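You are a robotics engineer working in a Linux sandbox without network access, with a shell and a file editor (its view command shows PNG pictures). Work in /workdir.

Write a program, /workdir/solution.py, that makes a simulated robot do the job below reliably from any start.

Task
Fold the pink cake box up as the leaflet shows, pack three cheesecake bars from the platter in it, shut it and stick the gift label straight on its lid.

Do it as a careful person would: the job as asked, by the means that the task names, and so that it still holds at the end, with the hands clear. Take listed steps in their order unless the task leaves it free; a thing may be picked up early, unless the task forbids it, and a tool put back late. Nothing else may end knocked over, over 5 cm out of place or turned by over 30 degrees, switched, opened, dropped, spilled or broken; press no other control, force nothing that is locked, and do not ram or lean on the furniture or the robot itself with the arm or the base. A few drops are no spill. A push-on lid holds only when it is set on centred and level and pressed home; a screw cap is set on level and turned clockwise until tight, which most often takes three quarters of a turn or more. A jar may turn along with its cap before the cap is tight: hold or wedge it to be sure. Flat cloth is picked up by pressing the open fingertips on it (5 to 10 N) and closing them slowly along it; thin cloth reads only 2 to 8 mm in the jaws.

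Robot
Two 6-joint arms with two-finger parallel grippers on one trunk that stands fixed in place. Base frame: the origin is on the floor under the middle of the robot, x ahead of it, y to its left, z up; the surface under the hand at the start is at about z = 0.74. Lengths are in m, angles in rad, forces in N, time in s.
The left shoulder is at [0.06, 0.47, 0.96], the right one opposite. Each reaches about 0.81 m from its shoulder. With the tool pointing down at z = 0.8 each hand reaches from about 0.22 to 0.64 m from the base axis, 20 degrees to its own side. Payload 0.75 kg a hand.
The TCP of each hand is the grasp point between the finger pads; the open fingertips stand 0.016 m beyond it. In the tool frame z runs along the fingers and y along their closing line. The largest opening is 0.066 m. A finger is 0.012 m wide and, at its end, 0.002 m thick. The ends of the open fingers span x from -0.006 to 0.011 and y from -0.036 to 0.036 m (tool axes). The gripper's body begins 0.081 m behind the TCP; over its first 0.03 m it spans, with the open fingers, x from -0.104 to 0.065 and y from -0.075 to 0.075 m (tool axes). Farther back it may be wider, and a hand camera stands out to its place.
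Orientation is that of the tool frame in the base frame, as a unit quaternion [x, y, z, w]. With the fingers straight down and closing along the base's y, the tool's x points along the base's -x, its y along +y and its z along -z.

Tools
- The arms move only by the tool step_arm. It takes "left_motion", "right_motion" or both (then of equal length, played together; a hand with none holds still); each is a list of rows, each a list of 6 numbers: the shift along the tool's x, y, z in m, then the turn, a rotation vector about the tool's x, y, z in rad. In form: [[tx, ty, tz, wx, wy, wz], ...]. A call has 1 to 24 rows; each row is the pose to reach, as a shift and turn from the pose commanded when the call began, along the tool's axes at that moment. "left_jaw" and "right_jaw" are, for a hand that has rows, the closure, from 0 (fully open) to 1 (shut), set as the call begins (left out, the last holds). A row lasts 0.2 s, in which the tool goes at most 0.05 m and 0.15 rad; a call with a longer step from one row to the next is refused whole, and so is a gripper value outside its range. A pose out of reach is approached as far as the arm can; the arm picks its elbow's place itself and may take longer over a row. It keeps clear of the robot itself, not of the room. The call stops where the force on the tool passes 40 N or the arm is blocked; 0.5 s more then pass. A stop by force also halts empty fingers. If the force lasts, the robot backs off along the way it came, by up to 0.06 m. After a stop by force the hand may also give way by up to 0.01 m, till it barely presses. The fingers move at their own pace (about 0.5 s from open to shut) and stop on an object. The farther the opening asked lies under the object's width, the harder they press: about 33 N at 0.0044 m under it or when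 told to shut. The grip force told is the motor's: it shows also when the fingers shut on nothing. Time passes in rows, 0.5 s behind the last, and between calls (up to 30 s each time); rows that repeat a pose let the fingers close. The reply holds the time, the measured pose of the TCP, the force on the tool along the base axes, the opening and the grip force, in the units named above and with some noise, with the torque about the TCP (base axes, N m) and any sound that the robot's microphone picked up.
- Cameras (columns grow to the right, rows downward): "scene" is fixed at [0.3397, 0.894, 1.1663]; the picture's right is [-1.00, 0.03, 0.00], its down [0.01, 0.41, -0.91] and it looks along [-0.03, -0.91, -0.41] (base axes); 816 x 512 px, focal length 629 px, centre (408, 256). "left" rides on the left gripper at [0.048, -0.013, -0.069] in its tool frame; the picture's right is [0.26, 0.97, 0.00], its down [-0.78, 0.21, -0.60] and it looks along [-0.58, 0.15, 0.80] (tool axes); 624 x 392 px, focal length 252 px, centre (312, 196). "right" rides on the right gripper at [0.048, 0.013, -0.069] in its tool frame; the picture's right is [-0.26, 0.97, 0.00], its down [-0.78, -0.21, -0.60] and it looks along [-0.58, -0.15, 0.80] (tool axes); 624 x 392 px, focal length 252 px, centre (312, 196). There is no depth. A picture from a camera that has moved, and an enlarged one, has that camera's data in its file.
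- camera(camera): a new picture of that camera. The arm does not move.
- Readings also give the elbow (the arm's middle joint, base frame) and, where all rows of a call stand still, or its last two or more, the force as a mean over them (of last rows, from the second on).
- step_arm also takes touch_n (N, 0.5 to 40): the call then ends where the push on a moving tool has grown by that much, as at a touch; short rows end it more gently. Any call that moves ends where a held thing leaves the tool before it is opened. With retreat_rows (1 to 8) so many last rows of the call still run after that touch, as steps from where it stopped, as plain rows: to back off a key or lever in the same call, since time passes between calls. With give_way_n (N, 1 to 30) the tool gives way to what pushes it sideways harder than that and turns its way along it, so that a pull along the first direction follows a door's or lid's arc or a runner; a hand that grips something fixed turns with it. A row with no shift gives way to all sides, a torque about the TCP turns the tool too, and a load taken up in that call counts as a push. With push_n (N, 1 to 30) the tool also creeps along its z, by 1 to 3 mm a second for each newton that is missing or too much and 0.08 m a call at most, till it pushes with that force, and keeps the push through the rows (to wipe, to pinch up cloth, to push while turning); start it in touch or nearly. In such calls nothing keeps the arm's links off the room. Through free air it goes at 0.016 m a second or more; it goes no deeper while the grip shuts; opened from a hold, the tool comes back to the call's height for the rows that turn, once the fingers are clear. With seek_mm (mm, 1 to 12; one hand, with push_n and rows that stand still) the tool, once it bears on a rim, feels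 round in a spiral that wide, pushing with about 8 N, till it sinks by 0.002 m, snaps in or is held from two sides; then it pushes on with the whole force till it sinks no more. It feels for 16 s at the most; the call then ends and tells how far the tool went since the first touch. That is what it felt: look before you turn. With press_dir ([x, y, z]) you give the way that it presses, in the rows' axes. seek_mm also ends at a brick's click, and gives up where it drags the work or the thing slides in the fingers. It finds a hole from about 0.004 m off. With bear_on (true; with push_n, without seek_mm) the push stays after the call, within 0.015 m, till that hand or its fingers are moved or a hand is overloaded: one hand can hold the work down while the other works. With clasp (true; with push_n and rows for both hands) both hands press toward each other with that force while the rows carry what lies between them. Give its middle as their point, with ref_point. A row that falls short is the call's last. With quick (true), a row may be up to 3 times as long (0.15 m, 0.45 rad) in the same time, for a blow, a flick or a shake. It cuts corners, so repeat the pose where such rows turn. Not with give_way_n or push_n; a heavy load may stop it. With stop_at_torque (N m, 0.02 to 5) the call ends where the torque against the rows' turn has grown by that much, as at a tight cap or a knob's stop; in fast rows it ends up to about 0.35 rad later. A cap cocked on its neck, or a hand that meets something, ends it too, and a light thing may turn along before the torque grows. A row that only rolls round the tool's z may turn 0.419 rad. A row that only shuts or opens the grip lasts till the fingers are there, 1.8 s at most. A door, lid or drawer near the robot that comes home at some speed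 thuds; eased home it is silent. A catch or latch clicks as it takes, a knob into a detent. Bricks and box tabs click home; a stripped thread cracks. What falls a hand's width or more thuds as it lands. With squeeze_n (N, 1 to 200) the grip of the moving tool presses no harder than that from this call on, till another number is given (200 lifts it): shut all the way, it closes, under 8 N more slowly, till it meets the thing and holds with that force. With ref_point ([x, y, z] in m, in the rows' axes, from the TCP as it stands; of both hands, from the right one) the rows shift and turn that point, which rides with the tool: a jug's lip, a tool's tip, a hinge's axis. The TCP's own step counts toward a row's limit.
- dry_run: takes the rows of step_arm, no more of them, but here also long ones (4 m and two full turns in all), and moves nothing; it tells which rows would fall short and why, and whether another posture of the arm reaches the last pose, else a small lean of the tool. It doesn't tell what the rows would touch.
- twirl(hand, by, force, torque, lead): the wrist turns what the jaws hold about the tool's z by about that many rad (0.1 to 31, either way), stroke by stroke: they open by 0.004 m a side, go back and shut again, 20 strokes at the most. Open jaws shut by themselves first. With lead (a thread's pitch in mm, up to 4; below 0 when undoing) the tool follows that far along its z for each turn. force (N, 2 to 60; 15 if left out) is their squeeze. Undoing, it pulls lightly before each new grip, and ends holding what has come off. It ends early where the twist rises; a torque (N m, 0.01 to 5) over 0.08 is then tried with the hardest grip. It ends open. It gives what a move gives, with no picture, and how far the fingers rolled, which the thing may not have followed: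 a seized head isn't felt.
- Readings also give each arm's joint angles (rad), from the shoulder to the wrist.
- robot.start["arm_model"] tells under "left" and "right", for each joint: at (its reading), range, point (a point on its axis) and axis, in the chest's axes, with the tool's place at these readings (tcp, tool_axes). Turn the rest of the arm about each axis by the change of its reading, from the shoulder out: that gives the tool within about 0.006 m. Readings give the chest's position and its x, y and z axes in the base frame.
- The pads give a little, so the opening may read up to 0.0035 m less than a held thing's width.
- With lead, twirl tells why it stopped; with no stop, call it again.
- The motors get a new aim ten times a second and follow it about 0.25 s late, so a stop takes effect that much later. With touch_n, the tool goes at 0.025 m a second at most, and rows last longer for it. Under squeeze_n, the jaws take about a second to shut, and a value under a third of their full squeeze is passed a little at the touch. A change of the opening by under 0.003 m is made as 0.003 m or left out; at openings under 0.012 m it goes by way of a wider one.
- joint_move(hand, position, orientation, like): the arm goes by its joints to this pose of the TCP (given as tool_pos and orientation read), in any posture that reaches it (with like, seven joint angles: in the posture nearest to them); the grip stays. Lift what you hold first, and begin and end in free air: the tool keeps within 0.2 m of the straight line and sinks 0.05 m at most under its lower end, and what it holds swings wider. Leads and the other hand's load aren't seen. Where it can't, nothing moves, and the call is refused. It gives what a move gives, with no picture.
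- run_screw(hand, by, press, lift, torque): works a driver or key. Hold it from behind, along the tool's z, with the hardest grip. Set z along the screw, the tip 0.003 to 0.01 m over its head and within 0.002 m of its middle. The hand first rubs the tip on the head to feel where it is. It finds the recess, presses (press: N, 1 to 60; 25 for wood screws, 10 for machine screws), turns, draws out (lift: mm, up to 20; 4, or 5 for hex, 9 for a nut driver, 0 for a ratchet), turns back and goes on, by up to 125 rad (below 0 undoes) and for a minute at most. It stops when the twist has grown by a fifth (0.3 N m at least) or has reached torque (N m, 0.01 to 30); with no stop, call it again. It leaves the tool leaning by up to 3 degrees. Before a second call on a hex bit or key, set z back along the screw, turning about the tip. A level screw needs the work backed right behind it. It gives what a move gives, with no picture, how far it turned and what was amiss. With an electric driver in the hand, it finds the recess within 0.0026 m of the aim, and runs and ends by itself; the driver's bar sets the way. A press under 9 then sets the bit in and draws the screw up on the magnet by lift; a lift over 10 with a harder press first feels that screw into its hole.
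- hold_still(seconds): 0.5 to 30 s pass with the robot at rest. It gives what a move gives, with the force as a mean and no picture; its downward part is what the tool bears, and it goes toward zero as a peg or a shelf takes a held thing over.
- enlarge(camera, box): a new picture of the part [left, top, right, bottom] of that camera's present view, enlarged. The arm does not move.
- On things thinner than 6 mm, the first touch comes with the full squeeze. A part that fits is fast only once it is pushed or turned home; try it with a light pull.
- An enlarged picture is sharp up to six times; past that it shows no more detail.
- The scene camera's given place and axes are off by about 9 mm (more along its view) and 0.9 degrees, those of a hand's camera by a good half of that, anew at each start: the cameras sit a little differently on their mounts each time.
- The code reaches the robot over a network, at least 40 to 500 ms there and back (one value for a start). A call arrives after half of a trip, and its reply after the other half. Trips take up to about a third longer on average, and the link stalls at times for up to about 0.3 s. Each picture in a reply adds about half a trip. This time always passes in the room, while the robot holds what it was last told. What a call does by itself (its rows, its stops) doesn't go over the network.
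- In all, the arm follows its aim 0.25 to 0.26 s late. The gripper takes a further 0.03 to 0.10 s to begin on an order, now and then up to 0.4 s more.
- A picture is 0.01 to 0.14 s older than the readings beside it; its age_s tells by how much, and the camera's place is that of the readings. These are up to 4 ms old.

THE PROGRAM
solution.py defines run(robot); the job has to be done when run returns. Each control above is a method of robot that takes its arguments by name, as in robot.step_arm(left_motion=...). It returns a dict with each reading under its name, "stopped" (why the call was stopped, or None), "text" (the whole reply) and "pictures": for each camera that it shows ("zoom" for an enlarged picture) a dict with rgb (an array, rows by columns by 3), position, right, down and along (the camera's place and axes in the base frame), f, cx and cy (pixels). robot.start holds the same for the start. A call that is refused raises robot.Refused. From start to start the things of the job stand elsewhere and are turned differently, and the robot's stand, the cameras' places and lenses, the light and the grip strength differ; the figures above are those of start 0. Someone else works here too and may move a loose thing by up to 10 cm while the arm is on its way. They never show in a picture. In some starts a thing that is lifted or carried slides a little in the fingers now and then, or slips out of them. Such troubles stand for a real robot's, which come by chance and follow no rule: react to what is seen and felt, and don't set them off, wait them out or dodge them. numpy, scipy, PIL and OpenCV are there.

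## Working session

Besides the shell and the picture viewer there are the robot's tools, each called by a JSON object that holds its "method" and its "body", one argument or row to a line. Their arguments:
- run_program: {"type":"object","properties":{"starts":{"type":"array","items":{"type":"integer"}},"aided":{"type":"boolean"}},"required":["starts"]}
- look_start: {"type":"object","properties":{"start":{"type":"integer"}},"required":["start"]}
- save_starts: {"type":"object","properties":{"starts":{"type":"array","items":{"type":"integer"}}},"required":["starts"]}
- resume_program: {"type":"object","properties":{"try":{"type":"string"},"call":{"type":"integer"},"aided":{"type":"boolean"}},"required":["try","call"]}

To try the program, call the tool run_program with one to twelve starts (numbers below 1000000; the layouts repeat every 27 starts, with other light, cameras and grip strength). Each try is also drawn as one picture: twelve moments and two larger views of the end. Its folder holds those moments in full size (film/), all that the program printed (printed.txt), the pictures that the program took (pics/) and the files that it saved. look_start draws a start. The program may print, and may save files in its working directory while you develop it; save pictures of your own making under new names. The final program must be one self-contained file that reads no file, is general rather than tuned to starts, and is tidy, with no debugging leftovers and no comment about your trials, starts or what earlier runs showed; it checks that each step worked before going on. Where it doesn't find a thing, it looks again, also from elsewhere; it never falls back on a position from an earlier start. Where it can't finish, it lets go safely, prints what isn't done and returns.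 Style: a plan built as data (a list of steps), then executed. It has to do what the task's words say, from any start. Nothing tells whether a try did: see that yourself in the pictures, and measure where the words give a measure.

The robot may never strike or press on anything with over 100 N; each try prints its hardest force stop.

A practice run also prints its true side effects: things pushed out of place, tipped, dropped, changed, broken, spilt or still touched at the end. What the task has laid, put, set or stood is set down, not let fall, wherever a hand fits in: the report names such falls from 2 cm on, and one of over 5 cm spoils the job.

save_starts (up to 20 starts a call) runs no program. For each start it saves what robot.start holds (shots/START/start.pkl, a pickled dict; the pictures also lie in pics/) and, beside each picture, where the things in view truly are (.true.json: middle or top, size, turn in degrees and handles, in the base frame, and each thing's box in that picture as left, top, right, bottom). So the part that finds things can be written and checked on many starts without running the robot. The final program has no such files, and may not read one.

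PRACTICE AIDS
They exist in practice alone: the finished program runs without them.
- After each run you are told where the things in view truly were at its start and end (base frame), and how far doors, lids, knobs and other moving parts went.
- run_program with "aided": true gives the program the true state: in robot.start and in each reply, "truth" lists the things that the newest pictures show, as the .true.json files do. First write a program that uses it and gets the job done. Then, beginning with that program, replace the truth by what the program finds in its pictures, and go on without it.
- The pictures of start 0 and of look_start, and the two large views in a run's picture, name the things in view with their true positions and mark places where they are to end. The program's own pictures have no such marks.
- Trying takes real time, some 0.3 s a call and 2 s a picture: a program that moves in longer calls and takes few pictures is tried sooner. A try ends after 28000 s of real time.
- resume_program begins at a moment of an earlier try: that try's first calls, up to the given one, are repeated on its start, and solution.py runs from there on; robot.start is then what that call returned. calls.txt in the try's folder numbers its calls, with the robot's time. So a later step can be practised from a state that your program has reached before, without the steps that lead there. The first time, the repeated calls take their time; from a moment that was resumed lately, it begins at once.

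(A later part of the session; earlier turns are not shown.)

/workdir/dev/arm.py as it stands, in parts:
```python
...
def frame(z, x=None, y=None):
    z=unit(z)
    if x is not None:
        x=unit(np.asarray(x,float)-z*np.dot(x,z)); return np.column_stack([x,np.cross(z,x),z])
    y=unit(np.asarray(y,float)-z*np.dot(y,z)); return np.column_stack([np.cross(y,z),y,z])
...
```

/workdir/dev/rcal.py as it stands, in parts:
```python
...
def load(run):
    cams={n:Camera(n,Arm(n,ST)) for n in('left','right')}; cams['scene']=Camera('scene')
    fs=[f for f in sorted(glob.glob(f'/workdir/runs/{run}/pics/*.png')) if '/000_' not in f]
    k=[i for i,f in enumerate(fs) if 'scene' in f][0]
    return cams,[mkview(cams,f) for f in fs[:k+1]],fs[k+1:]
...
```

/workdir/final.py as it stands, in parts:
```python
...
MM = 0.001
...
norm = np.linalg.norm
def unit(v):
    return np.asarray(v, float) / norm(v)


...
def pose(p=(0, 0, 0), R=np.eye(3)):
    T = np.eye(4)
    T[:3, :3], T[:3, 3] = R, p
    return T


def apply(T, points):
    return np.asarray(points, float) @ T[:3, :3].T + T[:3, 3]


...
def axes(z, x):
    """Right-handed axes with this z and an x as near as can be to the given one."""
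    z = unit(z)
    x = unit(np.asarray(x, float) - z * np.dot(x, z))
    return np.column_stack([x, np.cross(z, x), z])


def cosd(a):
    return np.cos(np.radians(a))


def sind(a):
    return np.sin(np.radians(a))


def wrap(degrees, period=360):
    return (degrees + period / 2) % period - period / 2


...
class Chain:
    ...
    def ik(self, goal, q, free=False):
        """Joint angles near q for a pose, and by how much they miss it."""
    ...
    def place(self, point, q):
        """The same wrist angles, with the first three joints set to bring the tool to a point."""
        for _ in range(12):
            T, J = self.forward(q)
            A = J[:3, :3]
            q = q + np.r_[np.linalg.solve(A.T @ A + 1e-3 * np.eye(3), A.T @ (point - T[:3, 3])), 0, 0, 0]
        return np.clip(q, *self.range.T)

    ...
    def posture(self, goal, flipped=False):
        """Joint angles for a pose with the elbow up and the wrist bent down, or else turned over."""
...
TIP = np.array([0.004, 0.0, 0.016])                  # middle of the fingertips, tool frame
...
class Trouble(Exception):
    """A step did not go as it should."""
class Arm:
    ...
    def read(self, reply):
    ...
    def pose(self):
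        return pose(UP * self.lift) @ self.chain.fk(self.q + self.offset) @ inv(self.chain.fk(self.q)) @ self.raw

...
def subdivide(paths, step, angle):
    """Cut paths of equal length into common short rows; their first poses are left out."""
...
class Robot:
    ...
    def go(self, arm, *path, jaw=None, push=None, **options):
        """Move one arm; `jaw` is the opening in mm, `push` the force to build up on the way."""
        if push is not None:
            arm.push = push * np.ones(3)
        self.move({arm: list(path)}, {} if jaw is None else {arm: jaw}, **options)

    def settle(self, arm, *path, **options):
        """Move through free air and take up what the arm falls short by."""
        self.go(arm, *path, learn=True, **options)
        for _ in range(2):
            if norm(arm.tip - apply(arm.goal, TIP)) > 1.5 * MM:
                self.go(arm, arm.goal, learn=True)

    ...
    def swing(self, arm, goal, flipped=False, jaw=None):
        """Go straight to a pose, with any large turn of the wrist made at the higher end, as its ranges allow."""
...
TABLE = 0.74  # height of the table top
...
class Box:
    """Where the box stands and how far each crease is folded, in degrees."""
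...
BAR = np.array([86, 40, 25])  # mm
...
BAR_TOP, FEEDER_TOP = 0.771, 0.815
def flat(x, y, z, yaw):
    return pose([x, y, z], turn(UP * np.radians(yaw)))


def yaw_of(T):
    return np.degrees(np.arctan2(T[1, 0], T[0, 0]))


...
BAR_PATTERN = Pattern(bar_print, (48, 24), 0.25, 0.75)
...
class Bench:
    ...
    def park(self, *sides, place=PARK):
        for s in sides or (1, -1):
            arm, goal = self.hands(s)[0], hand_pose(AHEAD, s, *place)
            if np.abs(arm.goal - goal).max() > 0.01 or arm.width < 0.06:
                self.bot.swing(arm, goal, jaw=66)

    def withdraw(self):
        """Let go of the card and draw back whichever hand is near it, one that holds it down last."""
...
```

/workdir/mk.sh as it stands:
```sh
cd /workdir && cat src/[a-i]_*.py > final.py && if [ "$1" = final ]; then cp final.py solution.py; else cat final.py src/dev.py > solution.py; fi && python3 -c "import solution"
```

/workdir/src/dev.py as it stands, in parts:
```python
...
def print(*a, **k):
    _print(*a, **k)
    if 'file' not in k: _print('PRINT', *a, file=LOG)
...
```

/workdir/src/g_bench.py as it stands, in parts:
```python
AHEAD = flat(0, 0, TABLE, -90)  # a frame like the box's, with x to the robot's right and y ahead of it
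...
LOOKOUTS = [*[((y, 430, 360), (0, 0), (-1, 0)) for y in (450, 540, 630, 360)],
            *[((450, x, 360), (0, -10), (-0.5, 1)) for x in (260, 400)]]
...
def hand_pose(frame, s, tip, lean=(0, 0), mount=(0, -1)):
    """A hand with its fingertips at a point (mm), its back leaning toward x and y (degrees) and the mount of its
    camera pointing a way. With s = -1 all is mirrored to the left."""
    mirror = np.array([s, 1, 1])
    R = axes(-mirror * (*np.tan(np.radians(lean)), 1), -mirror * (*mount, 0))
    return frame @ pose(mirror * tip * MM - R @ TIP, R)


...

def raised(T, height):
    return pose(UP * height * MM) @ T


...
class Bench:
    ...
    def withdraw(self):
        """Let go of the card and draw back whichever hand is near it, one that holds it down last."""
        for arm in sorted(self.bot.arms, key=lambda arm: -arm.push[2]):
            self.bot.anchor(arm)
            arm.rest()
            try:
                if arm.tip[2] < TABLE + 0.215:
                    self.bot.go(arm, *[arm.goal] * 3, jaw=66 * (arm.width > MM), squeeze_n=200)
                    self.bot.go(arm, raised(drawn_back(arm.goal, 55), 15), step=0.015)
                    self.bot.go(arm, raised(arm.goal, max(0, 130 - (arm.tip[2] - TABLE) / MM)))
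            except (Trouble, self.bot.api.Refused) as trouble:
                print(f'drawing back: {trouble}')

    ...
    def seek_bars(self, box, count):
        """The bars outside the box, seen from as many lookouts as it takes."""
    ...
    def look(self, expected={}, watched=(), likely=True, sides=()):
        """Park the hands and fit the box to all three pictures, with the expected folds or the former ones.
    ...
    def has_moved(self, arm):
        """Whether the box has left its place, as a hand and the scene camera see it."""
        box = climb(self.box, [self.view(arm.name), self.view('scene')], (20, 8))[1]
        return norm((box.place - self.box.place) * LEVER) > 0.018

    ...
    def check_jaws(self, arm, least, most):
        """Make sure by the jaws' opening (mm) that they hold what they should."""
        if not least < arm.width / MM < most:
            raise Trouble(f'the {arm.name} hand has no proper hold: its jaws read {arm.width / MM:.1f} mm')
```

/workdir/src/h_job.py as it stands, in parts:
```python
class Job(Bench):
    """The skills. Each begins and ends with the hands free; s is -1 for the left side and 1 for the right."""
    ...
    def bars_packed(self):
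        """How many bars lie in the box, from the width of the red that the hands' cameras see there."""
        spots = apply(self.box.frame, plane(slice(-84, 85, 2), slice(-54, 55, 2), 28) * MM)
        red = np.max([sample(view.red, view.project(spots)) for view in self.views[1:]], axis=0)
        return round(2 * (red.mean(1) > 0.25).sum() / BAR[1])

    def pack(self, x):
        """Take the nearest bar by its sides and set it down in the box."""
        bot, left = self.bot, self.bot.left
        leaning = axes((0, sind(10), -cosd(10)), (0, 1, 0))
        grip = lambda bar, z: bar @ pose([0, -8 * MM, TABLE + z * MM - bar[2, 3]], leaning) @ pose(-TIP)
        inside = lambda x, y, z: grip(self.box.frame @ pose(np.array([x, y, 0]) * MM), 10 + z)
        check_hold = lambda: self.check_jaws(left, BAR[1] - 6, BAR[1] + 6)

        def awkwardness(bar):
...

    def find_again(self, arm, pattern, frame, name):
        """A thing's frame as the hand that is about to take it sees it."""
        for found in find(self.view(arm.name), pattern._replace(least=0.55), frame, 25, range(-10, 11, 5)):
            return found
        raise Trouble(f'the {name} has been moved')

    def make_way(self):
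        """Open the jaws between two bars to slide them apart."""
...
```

```bash
cd /workdir; python3 - <<'E'
import re
p='src/h_job.py'; s=open(p).read()
a=s.index('    def pack(self, x):'); b=s.index('    def find_again(')
new='''    def take_bar(self):
        """Shut the left hand softly on the sides of the nearest bar, and tell that bar's frame."""
        bot, left = self.bot, self.bot.left
        both_ways = lambda bar: [bar @ flat(0, 0, 0, yaw) for yaw in (90, -90)]

        def grip(bar, z):
            out = bar[:2, 3] - left.chain.points[1, :2]  # far from the shoulder the fingers have to point outward
            return on_bar(bar, z, np.interp(norm(out), (0.565, 0.64), (0, 0.27)) * unit(out) @ bar[:2, 0])

        def awkwardness(bar):
            """An elbow that is nearly straight or shut counts most, then how far the wrist has to roll."""
            q, miss = left.chain.posture(grip(bar, 15))
            return 5000 * miss + 50 * max(abs(q[2] - 1.85) - 0.55, 0) + 50 * (abs(q[5]) > 2.7) + q[5]

        bar = min(self.seek_bars(self.box, 3 - self.bars_packed()), key=lambda bar: norm(bar[:2, 3] - self.box.place[:2]))
        bot.swing(left, grip(min(both_ways(bar), key=awkwardness), 100), jaw=66)
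        bot.settle(left, raised(left.goal, -10))
        bar = self.find_again(left, BAR_PATTERN, bar, 'bar')
        bar = min(both_ways(bar), key=lambda bar: norm(grip(bar, 90) - left.goal))
        bot.settle(left, grip(bar, 50))
        bot.go(left, grip(bar, 15), step=0.015)
        bot.go(left, *[left.goal] * 4, jaw=0, squeeze_n=4.5)
        return bar

    def pack(self, x):
        """Lift a bar, turn it where the hand has room, and set it down in the box."""
        bot, left = self.bot, self.bot.left
        inside = lambda x, y, z: on_bar(self.box.frame @ pose(np.array([x, y, 0]) * MM), 10 + z)
        check_hold = lambda: self.check_jaws(left, BAR[1] - 6, BAR[1] + 6)
        if x == 0:
            self.make_way()
        bar = self.take_bar()
        try:
            check_hold()
            bot.go(left, raised(left.goal, 15), step=0.008)
            check_hold()
            beside = self.box.frame @ pose([-0.35, 0.03, 0])
            roll = np.degrees(left.chain.posture(on_bar(beside, 55))[0][5] - left.q[5])
            sweep = roll + wrap(yaw_of(beside) - yaw_of(bar) - roll)
            bot.go(left, raised(left.goal, 25), step=0.015)
            bot.go(left, *[on_bar(flat(*beside[:3, 3], yaw_of(bar) + t * sweep), 55) for t in np.linspace(0.15, 1, 7)])
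            check_hold()
            bot.go(left, inside(-270, -10, 45), inside(-170, -10, 80), step=0.02)
            if self.has_moved(left):
                self.look(sides=(1,))
            bot.settle(left, inside(x, 2, 80), step=0.02)
            bot.settle(left, inside(x, 3, 35), step=0.015)
            bot.go(left, inside(x, 3, 1), step=0.008)
        except (Trouble, bot.api.Refused):
            if left.width > 0.02:
                bot.go(left, raised(left.goal, 12 - (left.tip[2] - TABLE) / MM), step=0.008, touch_n=8)
            raise
        bot.go(left, left.goal, left.goal, jaw=46, squeeze_n=200)
        bot.go(left, inside(x, 3, 30), inside(x, -5, 90), inside(-120, -30, 110), step=0.015)

'''
open(p,'w').write(s[:a]+new+s[b:])
p='src/g_bench.py'; s=open(p).read()
s=s.replace('''def raised(T, height):''','''def on_bar(bar, z, slant=0):
    """A hand that grips a bar lying along y at a height (mm) over the table, its fingers slanting toward x by a ratio."""
    tip = [0, -8 * MM, TABLE + (z + 15 * abs(slant)) * MM - bar[2, 3]]
    return bar @ pose(tip, axes((slant, sind(10), -cosd(10)), (0, 1, 0))) @ pose(-TIP)


def raised(T, height):''',1)
open(p,'w').write(s)
E
cat src/[a-i]_*.py > /tmp/cand.py
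cat > /tmp/reach5.py <<'E'
import pickle,sys,os
sys.path.insert(0,'/tmp'); os.chdir('/tmp')
from cand import *
L=pickle.load(open('/tmp/L.pkl','rb'))
class A: Refused=KeyError
rng=np.random.default_rng(0)
def trial(c,y,boxp):
    api=A(); api.start=pickle.load(open('/workdir/shots/1/start.pkl','rb'))
    job=Job(api); bot=job.bot; left=bot.left; job.box=Box(*boxp); job.bars_packed=lambda:0; job.has_moved=lambda a:False; job.check_jaws=lambda *a:None
    bar=flat(c[0],c[1],BAR_TOP,y); Q=[]; info={}
    def move(paths,jaws={},step=0.03,learn=False,**o):
        paths=subdivide({a:[a.goal,*p] for a,p in paths.items()},step,0.13)
        for a,p in paths.items():
            q=a.q_goal
            for T in p:
                q2,m=a.chain.ik(T,q)
                if m>0.001: raise Trouble('miss %s'%T[:3,3].round(3))
                Q.append((q2,np.abs(q2-q).max(),apply(T,[-0.104,0,-0.081]),len(info))); q=q2
            a.goal,a.q_goal,a.q=p[-1],q,q
            if o.get('squeeze_n')==4.5: info['q']=q
    bot.move=move; bot.settle=lambda a,*p,**o: bot.go(a,*p,**o); left.anchored=True
    def seek(*a):
        left.goal=hand_pose(AHEAD,-1,*LOOKOUTS[0]); left.q=left.q_goal=left.chain.posture(left.goal)[0]; return [bar]
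    job.seek_bars=seek; job.find_again=lambda *a: bar; left.width=0
    job.pack(28)
    q=np.array([x[0] for x in Q]); mar=np.minimum(q-left.chain.range[:,0],left.chain.range[:,1]-q).min(0)
    tail=np.array([x[2] for x in Q]); low=tail[tail[:,2]<0.86]
    return info['q'],mar,max(x[1] for x in Q),np.abs(q[:,4]).min(),norm(low[:,:2]-(0.06,0.47),axis=1).min()
for s in range(27):
    for c,y in L[s][0]:
        row=''
        worst=[]
        for k in range(3):
            out=unit(np.array(c[:2])-(0.06,0.47))
            cc=np.array(c[:2])+out*(0,0.025,-0.02)[k]
            try: r=trial(cc,y+(0,3,-3)[k],(0.348,0.0,-90)); worst.append(r)
            except Trouble as e: row+=f' FAIL{k} {e}'
        if worst: print(s,np.round(c[:2],2),round(y),'q2 %.2f'%worst[0][0][2],'q5',[round(w[0][5],1) for w in worst],'mar1 %.2f mar5 %.2f'%tuple(np.min([w[1] for w in worst],0)[[1,5]]),'jump %.2f q4 %.2f rtail %.3f'%(max(w[2] for w in worst),min(w[3] for w in worst),min(w[4] for w in worst)),row)
        else: print(s,c,row)
E
time python3 /tmp/reach5.py
```

```text
0 [0.35 0.38] 53 q2 2.34 q5 [np.float64(-1.4), np.float64(-1.4), np.float64(-1.4)] mar1 0.27 mar5 0.46 jump 0.17 q4 0.46 rtail 0.263 
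0 [0.28 0.42] 57 q2 2.49 q5 [np.float64(0.8), np.float64(0.8), np.float64(0.7)] mar1 0.27 mar5 0.46 jump 0.17 q4 0.50 rtail 0.286 
0 [0.41 0.33] 58 q2 2.02 q5 [np.float64(-1.4), np.float64(-1.4), np.float64(-1.4)] mar1 0.27 mar5 0.46 jump 0.15 q4 0.50 rtail 0.351 
1 [0.54 0.38] 85 q2 1.42 q5 [np.float64(-1.3), np.float64(-1.2), np.float64(-1.3)] mar1 0.27 mar5 0.46 jump 0.16 q4 0.50 rtail 0.494 
1 [0.46 0.38] 89 q2 1.78 q5 [np.float64(-1.1), np.float64(-1.1), np.float64(-1.1)] mar1 0.27 mar5 0.46 jump 0.16 q4 0.50 rtail 0.432 
1 [0.62 0.37] 90 q2 0.99 q5 [np.float64(1.6), np.float64(1.6), np.float64(1.5)] mar1 0.23 mar5 0.46 jump 0.20 q4 0.50 rtail 0.523 
2 [0.34 0.48] -50 q2 2.27 q5 [np.float64(-0.6), np.float64(-0.6), np.float64(-0.6)] mar1 0.27 mar5 0.46 jump 0.17 q4 0.50 rtail 0.348 
2 [0.28 0.43] -45 q2 2.44 q5 [np.float64(-0.4), np.float64(-0.4), np.float64(-0.4)] mar1 0.27 mar5 0.46 jump 0.16 q4 0.50 rtail 0.317 
2 [0.39 0.53] -46 q2 2.03 q5 [np.float64(-0.7), np.float64(-0.7), np.float64(-0.8)] mar1 0.27 mar5 0.46 jump 0.16 q4 0.50 rtail 0.402 
3 [0.35 0.3 ] 162 q2 1.97 q5 [np.float64(0.2), np.float64(-2.7), np.float64(0.1)] mar1 0.27 mar5 0.13 jump 0.14 q4 0.38 rtail 0.236 
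3 [0.4  0.45] 163 q2 1.94 q5 [np.float64(-0.2), np.float64(-0.1), np.float64(-0.2)] mar1 0.27 mar5 0.46 jump 0.14 q4 0.50 rtail 0.448 
3 [0.37 0.37] 158 q2 1.99 q5 [np.float64(-0.1), np.float64(-0.0), np.float64(-0.1)] mar1 0.27 mar5 0.46 jump 0.18 q4 0.50 rtail 0.438 
4 [0.38 0.54] 158 q2 2.05 q5 [np.float64(-0.4), np.float64(-0.4), np.float64(-0.5)] mar1 0.27 mar5 0.46 jump 0.18 q4 0.50 rtail 0.415 
4 [0.34 0.47] 153 q2 2.19 q5 [np.float64(-0.3), np.float64(-0.3), np.float64(-0.3)] mar1 0.27 mar5 0.46 jump 0.18 q4 0.50 rtail 0.383 
4 [0.31 0.4 ] 157 q2 2.27 q5 [np.float64(-0.1), np.float64(-0.0), np.float64(-0.1)] mar1 0.27 mar5 0.46 jump 0.18 q4 0.50 rtail 0.370 
5 [0.46 0.37] 20 q2 2.00 q5 [np.float64(-2.3), np.float64(-2.3), np.float64(-2.4)] mar1 0.27 mar5 0.46 jump 0.14 q4 0.50 rtail 0.292 
5 [0.49 0.3 ] 25 q2 1.75 q5 [np.float64(-2.1), np.float64(-2.1), np.float64(-2.1)] mar1 0.27 mar5 0.46 jump 0.14 q4 0.50 rtail 0.362 
5 [0.44 0.44] 24 q2 2.17 q5 [np.float64(-2.4), np.float64(-2.4), np.float64(-2.4)] mar1 0.27 mar5 0.46 jump 0.14 q4 0.40 rtail 0.244 
6 [0.64 0.4 ] -65 q2 1.07 q5 [np.float64(2.0), np.float64(2.1), np.float64(1.9)] mar1 0.25 mar5 0.46 jump 0.18 q4 0.50 rtail 0.514 
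6 [0.57 0.37] -69 q2 1.43 q5 [np.float64(1.9), np.float64(2.0), np.float64(-0.9)] mar1 0.27 mar5 0.46 jump 0.17 q4 0.50 rtail 0.461 
6 [0.5  0.34] -64 q2 1.45 q5 [np.float64(-0.7), np.float64(-0.6), np.float64(-0.7)] mar1 0.27 mar5 0.46 jump 0.18 q4 0.50 rtail 0.523 
7 [0.48 0.33] 114 q2 1.52 q5 [np.float64(-0.7), np.float64(-0.6), np.float64(-0.7)] mar1 0.27 mar5 0.46 jump 0.16 q4 0.50 rtail 0.518 
7 [0.62 0.39] 115 q2 1.13 q5 [np.float64(2.0), np.float64(2.1), np.float64(1.9)] mar1 0.27 mar5 0.46 jump 0.18 q4 0.50 rtail 0.497 
7 [0.55 0.36] 110 q2 1.51 q5 [np.float64(1.9), np.float64(2.0), np.float64(-0.9)] mar1 0.27 mar5 0.46 jump 0.17 q4 0.50 rtail 0.447 
8 [0.66 0.4 ] 118 q2 1.02 q5 [np.float64(2.1), np.float64(2.2), np.float64(2.0)] mar1 0.21 mar5 0.46 jump 0.21 q4 0.50 rtail 0.521 
8 [0.52 0.33] 117 q2 1.33 q5 [np.float64(-0.7), np.float64(2.2), np.float64(-0.7)] mar1 0.27 mar5 0.46 jump 0.17 q4 0.50 rtail 0.416 
8 [0.59 0.36] 113 q2 1.33 q5 [np.float64(2.0), np.float64(2.1), np.float64(1.9)] mar1 0.27 mar5 0.46 jump 0.17 q4 0.50 rtail 0.463 
9 [0.44 0.61] 154 q2 1.70 q5 [np.float64(-0.6), np.float64(-0.6), np.float64(-0.7)] mar1 0.27 mar5 0.46 jump 0.18 q4 0.50 rtail 0.484 
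9 [0.37 0.47] 153 q2 2.10 q5 [np.float64(-0.3), np.float64(-0.3), np.float64(-0.4)] mar1 0.27 mar5 0.46 jump 0.18 q4 0.50 rtail 0.407 
9 [0.41 0.54] 149 q2 1.94 q5 [np.float64(-0.6), np.float64(-0.5), np.float64(-0.6)] mar1 0.27 mar5 0.46 jump 0.18 q4 0.50 rtail 0.435 
10 [0.46 0.44] 138 q2 1.72 q5 [np.float64(-0.5), np.float64(-0.5), np.float64(-0.5)] mar1 0.27 mar5 0.46 jump 0.16 q4 0.50 rtail 0.486 
10 [0.35 0.33] 137 q2 2.03 q5 [np.float64(-0.2), np.float64(-0.2), np.float64(-0.2)] mar1 0.27 mar5 0.46 jump 0.16 q4 0.50 rtail 0.427 
10 [0.4  0.38] 133 q2 1.91 q5 [np.float64(-0.4), np.float64(-0.4), np.float64(-0.5)] mar1 0.27 mar5 0.46 jump 0.16 q4 0.50 rtail 0.447 
11 [0.36 0.47] 18 q2 2.13 q5 [np.float64(0.2), np.float64(-2.5), np.float64(0.2)] mar1 0.27 mar5 0.44 jump 0.17 q4 0.33 rtail 0.205 
11 [0.4  0.32] 19 q2 2.15 q5 [np.float64(-2.1), np.float64(-2.0), np.float64(-2.1)] mar1 0.27 mar5 0.46 jump 0.14 q4 0.45 rtail 0.266 
11 [0.38 0.39] 14 q2 2.36 q5 [np.float64(-2.3), np.float64(-2.3), np.float64(-2.4)] mar1 0.27 mar5 0.46 jump 0.14 q4 0.31 rtail 0.196 
12 [0.36 0.31] 13 q2 2.30 q5 [np.float64(-2.0), np.float64(-2.0), np.float64(-2.1)] mar1 0.27 mar5 0.46 jump 0.14 q4 0.38 rtail 0.227 
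12 [0.34 0.39] 8 q2 2.15 q5 [np.float64(0.3), np.float64(-2.3), np.float64(0.2)] mar1 0.27 mar5 0.46 jump 0.16 q4 0.34 rtail 0.210 
12 [0.33 0.46] 12 q2 2.24 q5 [np.float64(0.2), np.float64(0.2), np.float64(0.1)] mar1 0.27 mar5 0.46 jump 0.17 q4 0.50 rtail 0.377 
13 [0.35 0.32] -47 q2 2.00 q5 [np.float64(-0.2), np.float64(-0.2), np.float64(-0.3)] mar1 0.27 mar5 0.46 jump 0.16 q4 0.50 rtail 0.434 
13 [0.41 0.37] -52 q2 1.86 q5 [np.float64(-0.5), np.float64(-0.4), np.float64(-0.5)] mar1 0.27 mar5 0.46 jump 0.15 q4 0.50 rtail 0.456 
13 [0.47 0.42] -48 q2 1.65 q5 [np.float64(-0.6), np.float64(-0.5), np.float64(-0.6)] mar1 0.27 mar5 0.46 jump 0.16 q4 0.50 rtail 0.497 
14 [0.57 0.36] 88 q2 1.29 q5 [np.float64(1.5), np.float64(1.6), np.float64(-1.3)] mar1 0.27 mar5 0.46 jump 0.17 q4 0.50 rtail 0.518 
14 [0.65 0.36] 93 q2 0.93 q5 [np.float64(1.6), np.float64(1.7), np.float64(1.6)] mar1 0.19 mar5 0.46 jump 0.20 q4 0.50 rtail 0.523 
14 [0.5  0.36] 92 q2 1.60 q5 [np.float64(-1.1), np.float64(-1.0), np.float64(-1.1)] mar1 0.27 mar5 0.46 jump 0.17 q4 0.50 rtail 0.474 
15 [0.48 0.31] 89 q2 1.54 q5 [np.float64(-1.0), np.float64(-1.0), np.float64(-1.0)] mar1 0.27 mar5 0.46 jump 0.17 q4 0.50 rtail 0.490 
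15 [0.41 0.31] 93 q2 1.85 q5 [np.float64(-0.8), np.float64(-0.8), np.float64(-0.9)] mar1 0.27 mar5 0.46 jump 0.17 q4 0.50 rtail 0.436 
15 [0.56 0.31] 94 q2 1.33 q5 [np.float64(1.7), np.float64(1.8), np.float64(1.7)] mar1 0.27 mar5 0.46 jump 0.17 q4 0.50 rtail 0.482 
16 [0.48 0.36] -21 q2 1.51 q5 [np.float64(-0.1), np.float64(-0.0), np.float64(-0.1)] mar1 0.27 mar5 0.46 jump 0.18 q4 0.50 rtail 0.523 
16 [0.54 0.5 ] -22 q2 1.24 q5 [np.float64(-0.4), np.float64(2.6), np.float64(-0.4)] mar1 0.27 mar5 0.40 jump 0.18 q4 0.50 rtail 0.387 
16 [0.51 0.43] -26 q2 1.42 q5 [np.float64(-0.3), np.float64(-0.3), np.float64(-0.3)] mar1 0.27 mar5 0.46 jump 0.18 q4 0.50 rtail 0.523 
17 [0.31 0.44] 34 q2 2.34 q5 [np.float64(0.5), np.float64(0.5), np.float64(0.4)] mar1 0.27 mar5 0.46 jump 0.15 q4 0.50 rtail 0.345 
17 [0.39 0.31] 35 q2 2.11 q5 [np.float64(-1.7), np.float64(-1.7), np.float64(-1.7)] mar1 0.27 mar5 0.46 jump 0.14 q4 0.50 rtail 0.303 
17 [0.35 0.37] 30 q2 2.39 q5 [np.float64(-1.8), np.float64(-1.8), np.float64(0.5)] mar1 0.27 mar5 0.46 jump 0.18 q4 0.41 rtail 0.242 
18 [0.42 0.4 ] -76 q2 1.95 q5 [np.float64(-0.9), np.float64(-0.9), np.float64(-0.9)] mar1 0.27 mar5 0.46 jump 0.18 q4 0.50 rtail 0.412 
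18 [0.5  0.42] -81 q2 1.64 q5 [np.float64(-1.1), np.float64(-1.0), np.float64(-1.1)] mar1 0.27 mar5 0.46 jump 0.18 q4 0.50 rtail 0.466 
18 [0.57 0.43] -77 q2 1.39 q5 [np.float64(1.7), np.float64(1.7), np.float64(-1.1)] mar1 0.27 mar5 0.46 jump 0.17 q4 0.50 rtail 0.491 
19 [0.43 0.33] -80 q2 1.80 q5 [np.float64(-0.8), np.float64(-0.8), np.float64(-0.8)] mar1 0.27 mar5 0.46 jump 0.18 q4 0.50 rtail 0.451 
19 [0.35 0.32] -84 q2 2.07 q5 [np.float64(-0.7), np.float64(-0.7), np.float64(-0.7)] mar1 0.27 mar5 0.46 jump 0.17 q4 0.50 rtail 0.392 
19 [0.27 0.3 ] -79 q2 2.27 q5 [np.float64(-0.5), np.float64(-0.5), np.float64(-0.5)] mar1 0.27 mar5 0.46 jump 0.18 q4 0.50 rtail 0.355 
20 [0.51 0.43] -58 q2 1.51 q5 [np.float64(-0.8), np.float64(-0.7), np.float64(-0.8)] mar1 0.27 mar5 0.46 jump 0.15 q4 0.50 rtail 0.513 
20 [0.37 0.35] -57 q2 2.01 q5 [np.float64(-0.5), np.float64(-0.4), np.float64(-0.5)] mar1 0.27 mar5 0.46 jump 0.15 q4 0.50 rtail 0.423 
20 [0.44 0.39] -62 q2 1.80 q5 [np.float64(-0.7), np.float64(-0.7), np.float64(-0.7)] mar1 0.27 mar5 0.46 jump 0.14 q4 0.50 rtail 0.458 
21 [0.62 0.35] 108 q2 1.09 q5 [np.float64(1.9), np.float64(2.0), np.float64(1.9)] mar1 0.27 mar5 0.46 jump 0.18 q4 0.50 rtail 0.509 
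21 [0.47 0.31] 107 q2 1.55 q5 [np.float64(-0.7), np.float64(-0.7), np.float64(-0.8)] mar1 0.27 mar5 0.46 jump 0.18 q4 0.50 rtail 0.508 
21 [0.55 0.33] 103 q2 1.48 q5 [np.float64(1.9), np.float64(1.9), np.float64(-0.9)] mar1 0.27 mar5 0.46 jump 0.17 q4 0.50 rtail 0.458 
22 [0.49 0.38] 24 q2 1.90 q5 [np.float64(-2.3), np.float64(-2.3), np.float64(-2.3)] mar1 0.27 mar5 0.46 jump 0.14 q4 0.50 rtail 0.316 
22 [0.44 0.53] 23 q2 1.76 q5 [np.float64(0.2), np.float64(0.2), np.float64(0.1)] mar1 0.27 mar5 0.46 jump 0.18 q4 0.50 rtail 0.490 
22 [0.46 0.46] 19 q2 2.08 q5 [np.float64(-2.6), np.float64(-2.5), np.float64(-2.7)] mar1 0.27 mar5 0.33 jump 0.14 q4 0.43 rtail 0.261 
23 [0.3  0.43] -174 q2 2.32 q5 [np.float64(0.2), np.float64(0.2), np.float64(0.1)] mar1 0.27 mar5 0.46 jump 0.16 q4 0.50 rtail 0.357 
23 [0.31 0.28] -175 q2 2.36 q5 [np.float64(-2.0), np.float64(-2.0), np.float64(-2.0)] mar1 0.27 mar5 0.46 jump 0.14 q4 0.35 rtail 0.213 
23 [0.31 0.36] -179 q2 2.23 q5 [np.float64(0.3), np.float64(0.3), np.float64(0.3)] mar1 0.27 mar5 0.46 jump 0.16 q4 0.50 rtail 0.379 
24 [0.35 0.41] 137 q2 2.14 q5 [np.float64(-0.4), np.float64(-0.4), np.float64(-0.4)] mar1 0.27 mar5 0.46 jump 0.16 q4 0.50 rtail 0.393 
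24 [0.3  0.35] 141 q2 2.24 q5 [np.float64(-0.2), np.float64(-0.1), np.float64(-0.2)] mar1 0.27 mar5 0.46 jump 0.17 q4 0.50 rtail 0.375 
24 [0.4  0.47] 142 q2 1.97 q5 [np.float64(-0.5), np.float64(-0.5), np.float64(-0.5)] mar1 0.27 mar5 0.46 jump 0.17 q4 0.50 rtail 0.431 
25 [0.42 0.44] 1 q2 1.84 q5 [np.float64(0.1), np.float64(0.1), np.float64(0.0)] mar1 0.27 mar5 0.46 jump 0.16 q4 0.50 rtail 0.475 
25 [0.42 0.28] 2 q2 2.04 q5 [np.float64(-2.4), np.float64(-2.3), np.float64(-2.4)] mar1 0.27 mar5 0.44 jump 0.14 q4 0.47 rtail 0.277 
25 [0.42 0.36] -3 q2 1.78 q5 [np.float64(0.2), np.float64(-2.7), np.float64(0.1)] mar1 0.27 mar5 0.32 jump 0.15 q4 0.47 rtail 0.281 
26 [0.6  0.51] 158 q2 1.40 q5 [np.float64(2.6), np.float64(2.6), np.float64(2.5)] mar1 0.27 mar5 0.39 jump 0.17 q4 0.50 rtail 0.414 
26 [0.54 0.37] 157 q2 1.18 q5 [np.float64(-0.2), np.float64(-0.1), np.float64(-0.2)] mar1 0.25 mar5 0.46 jump 0.20 q4 0.50 rtail 0.523 
26 [0.57 0.44] 153 q2 1.59 q5 [np.float64(2.6), np.float64(2.7), np.float64(2.5)] mar1 0.27 mar5 0.35 jump 0.17 q4 0.50 rtail 0.376 
real	1m20.701s
user	1m20.351s
sys	0m0.412s
```

```bash
cd /workdir; cat > devcfg.py <<'E'
STOP = 1; LIMIT = 2000; PEEK = []; HOOK = ''
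AFTER = '''
job.box = Box(0.348, 0, -90); job.has_moved = lambda a: False; job.make_way = lambda: None
job.park(1)
for k, x in enumerate((55, -55, 0)):
    job.bars_packed = eval('lambda: %d' % k)
    try:
        job.pack(x); print('bar', k, 'ok')
    except (Trouble, job.bot.api.Refused) as e:
        print('bar', k, e); job.withdraw()
job.park(-1)
'''
E
sh mk.sh
```

```text
(no output)
```

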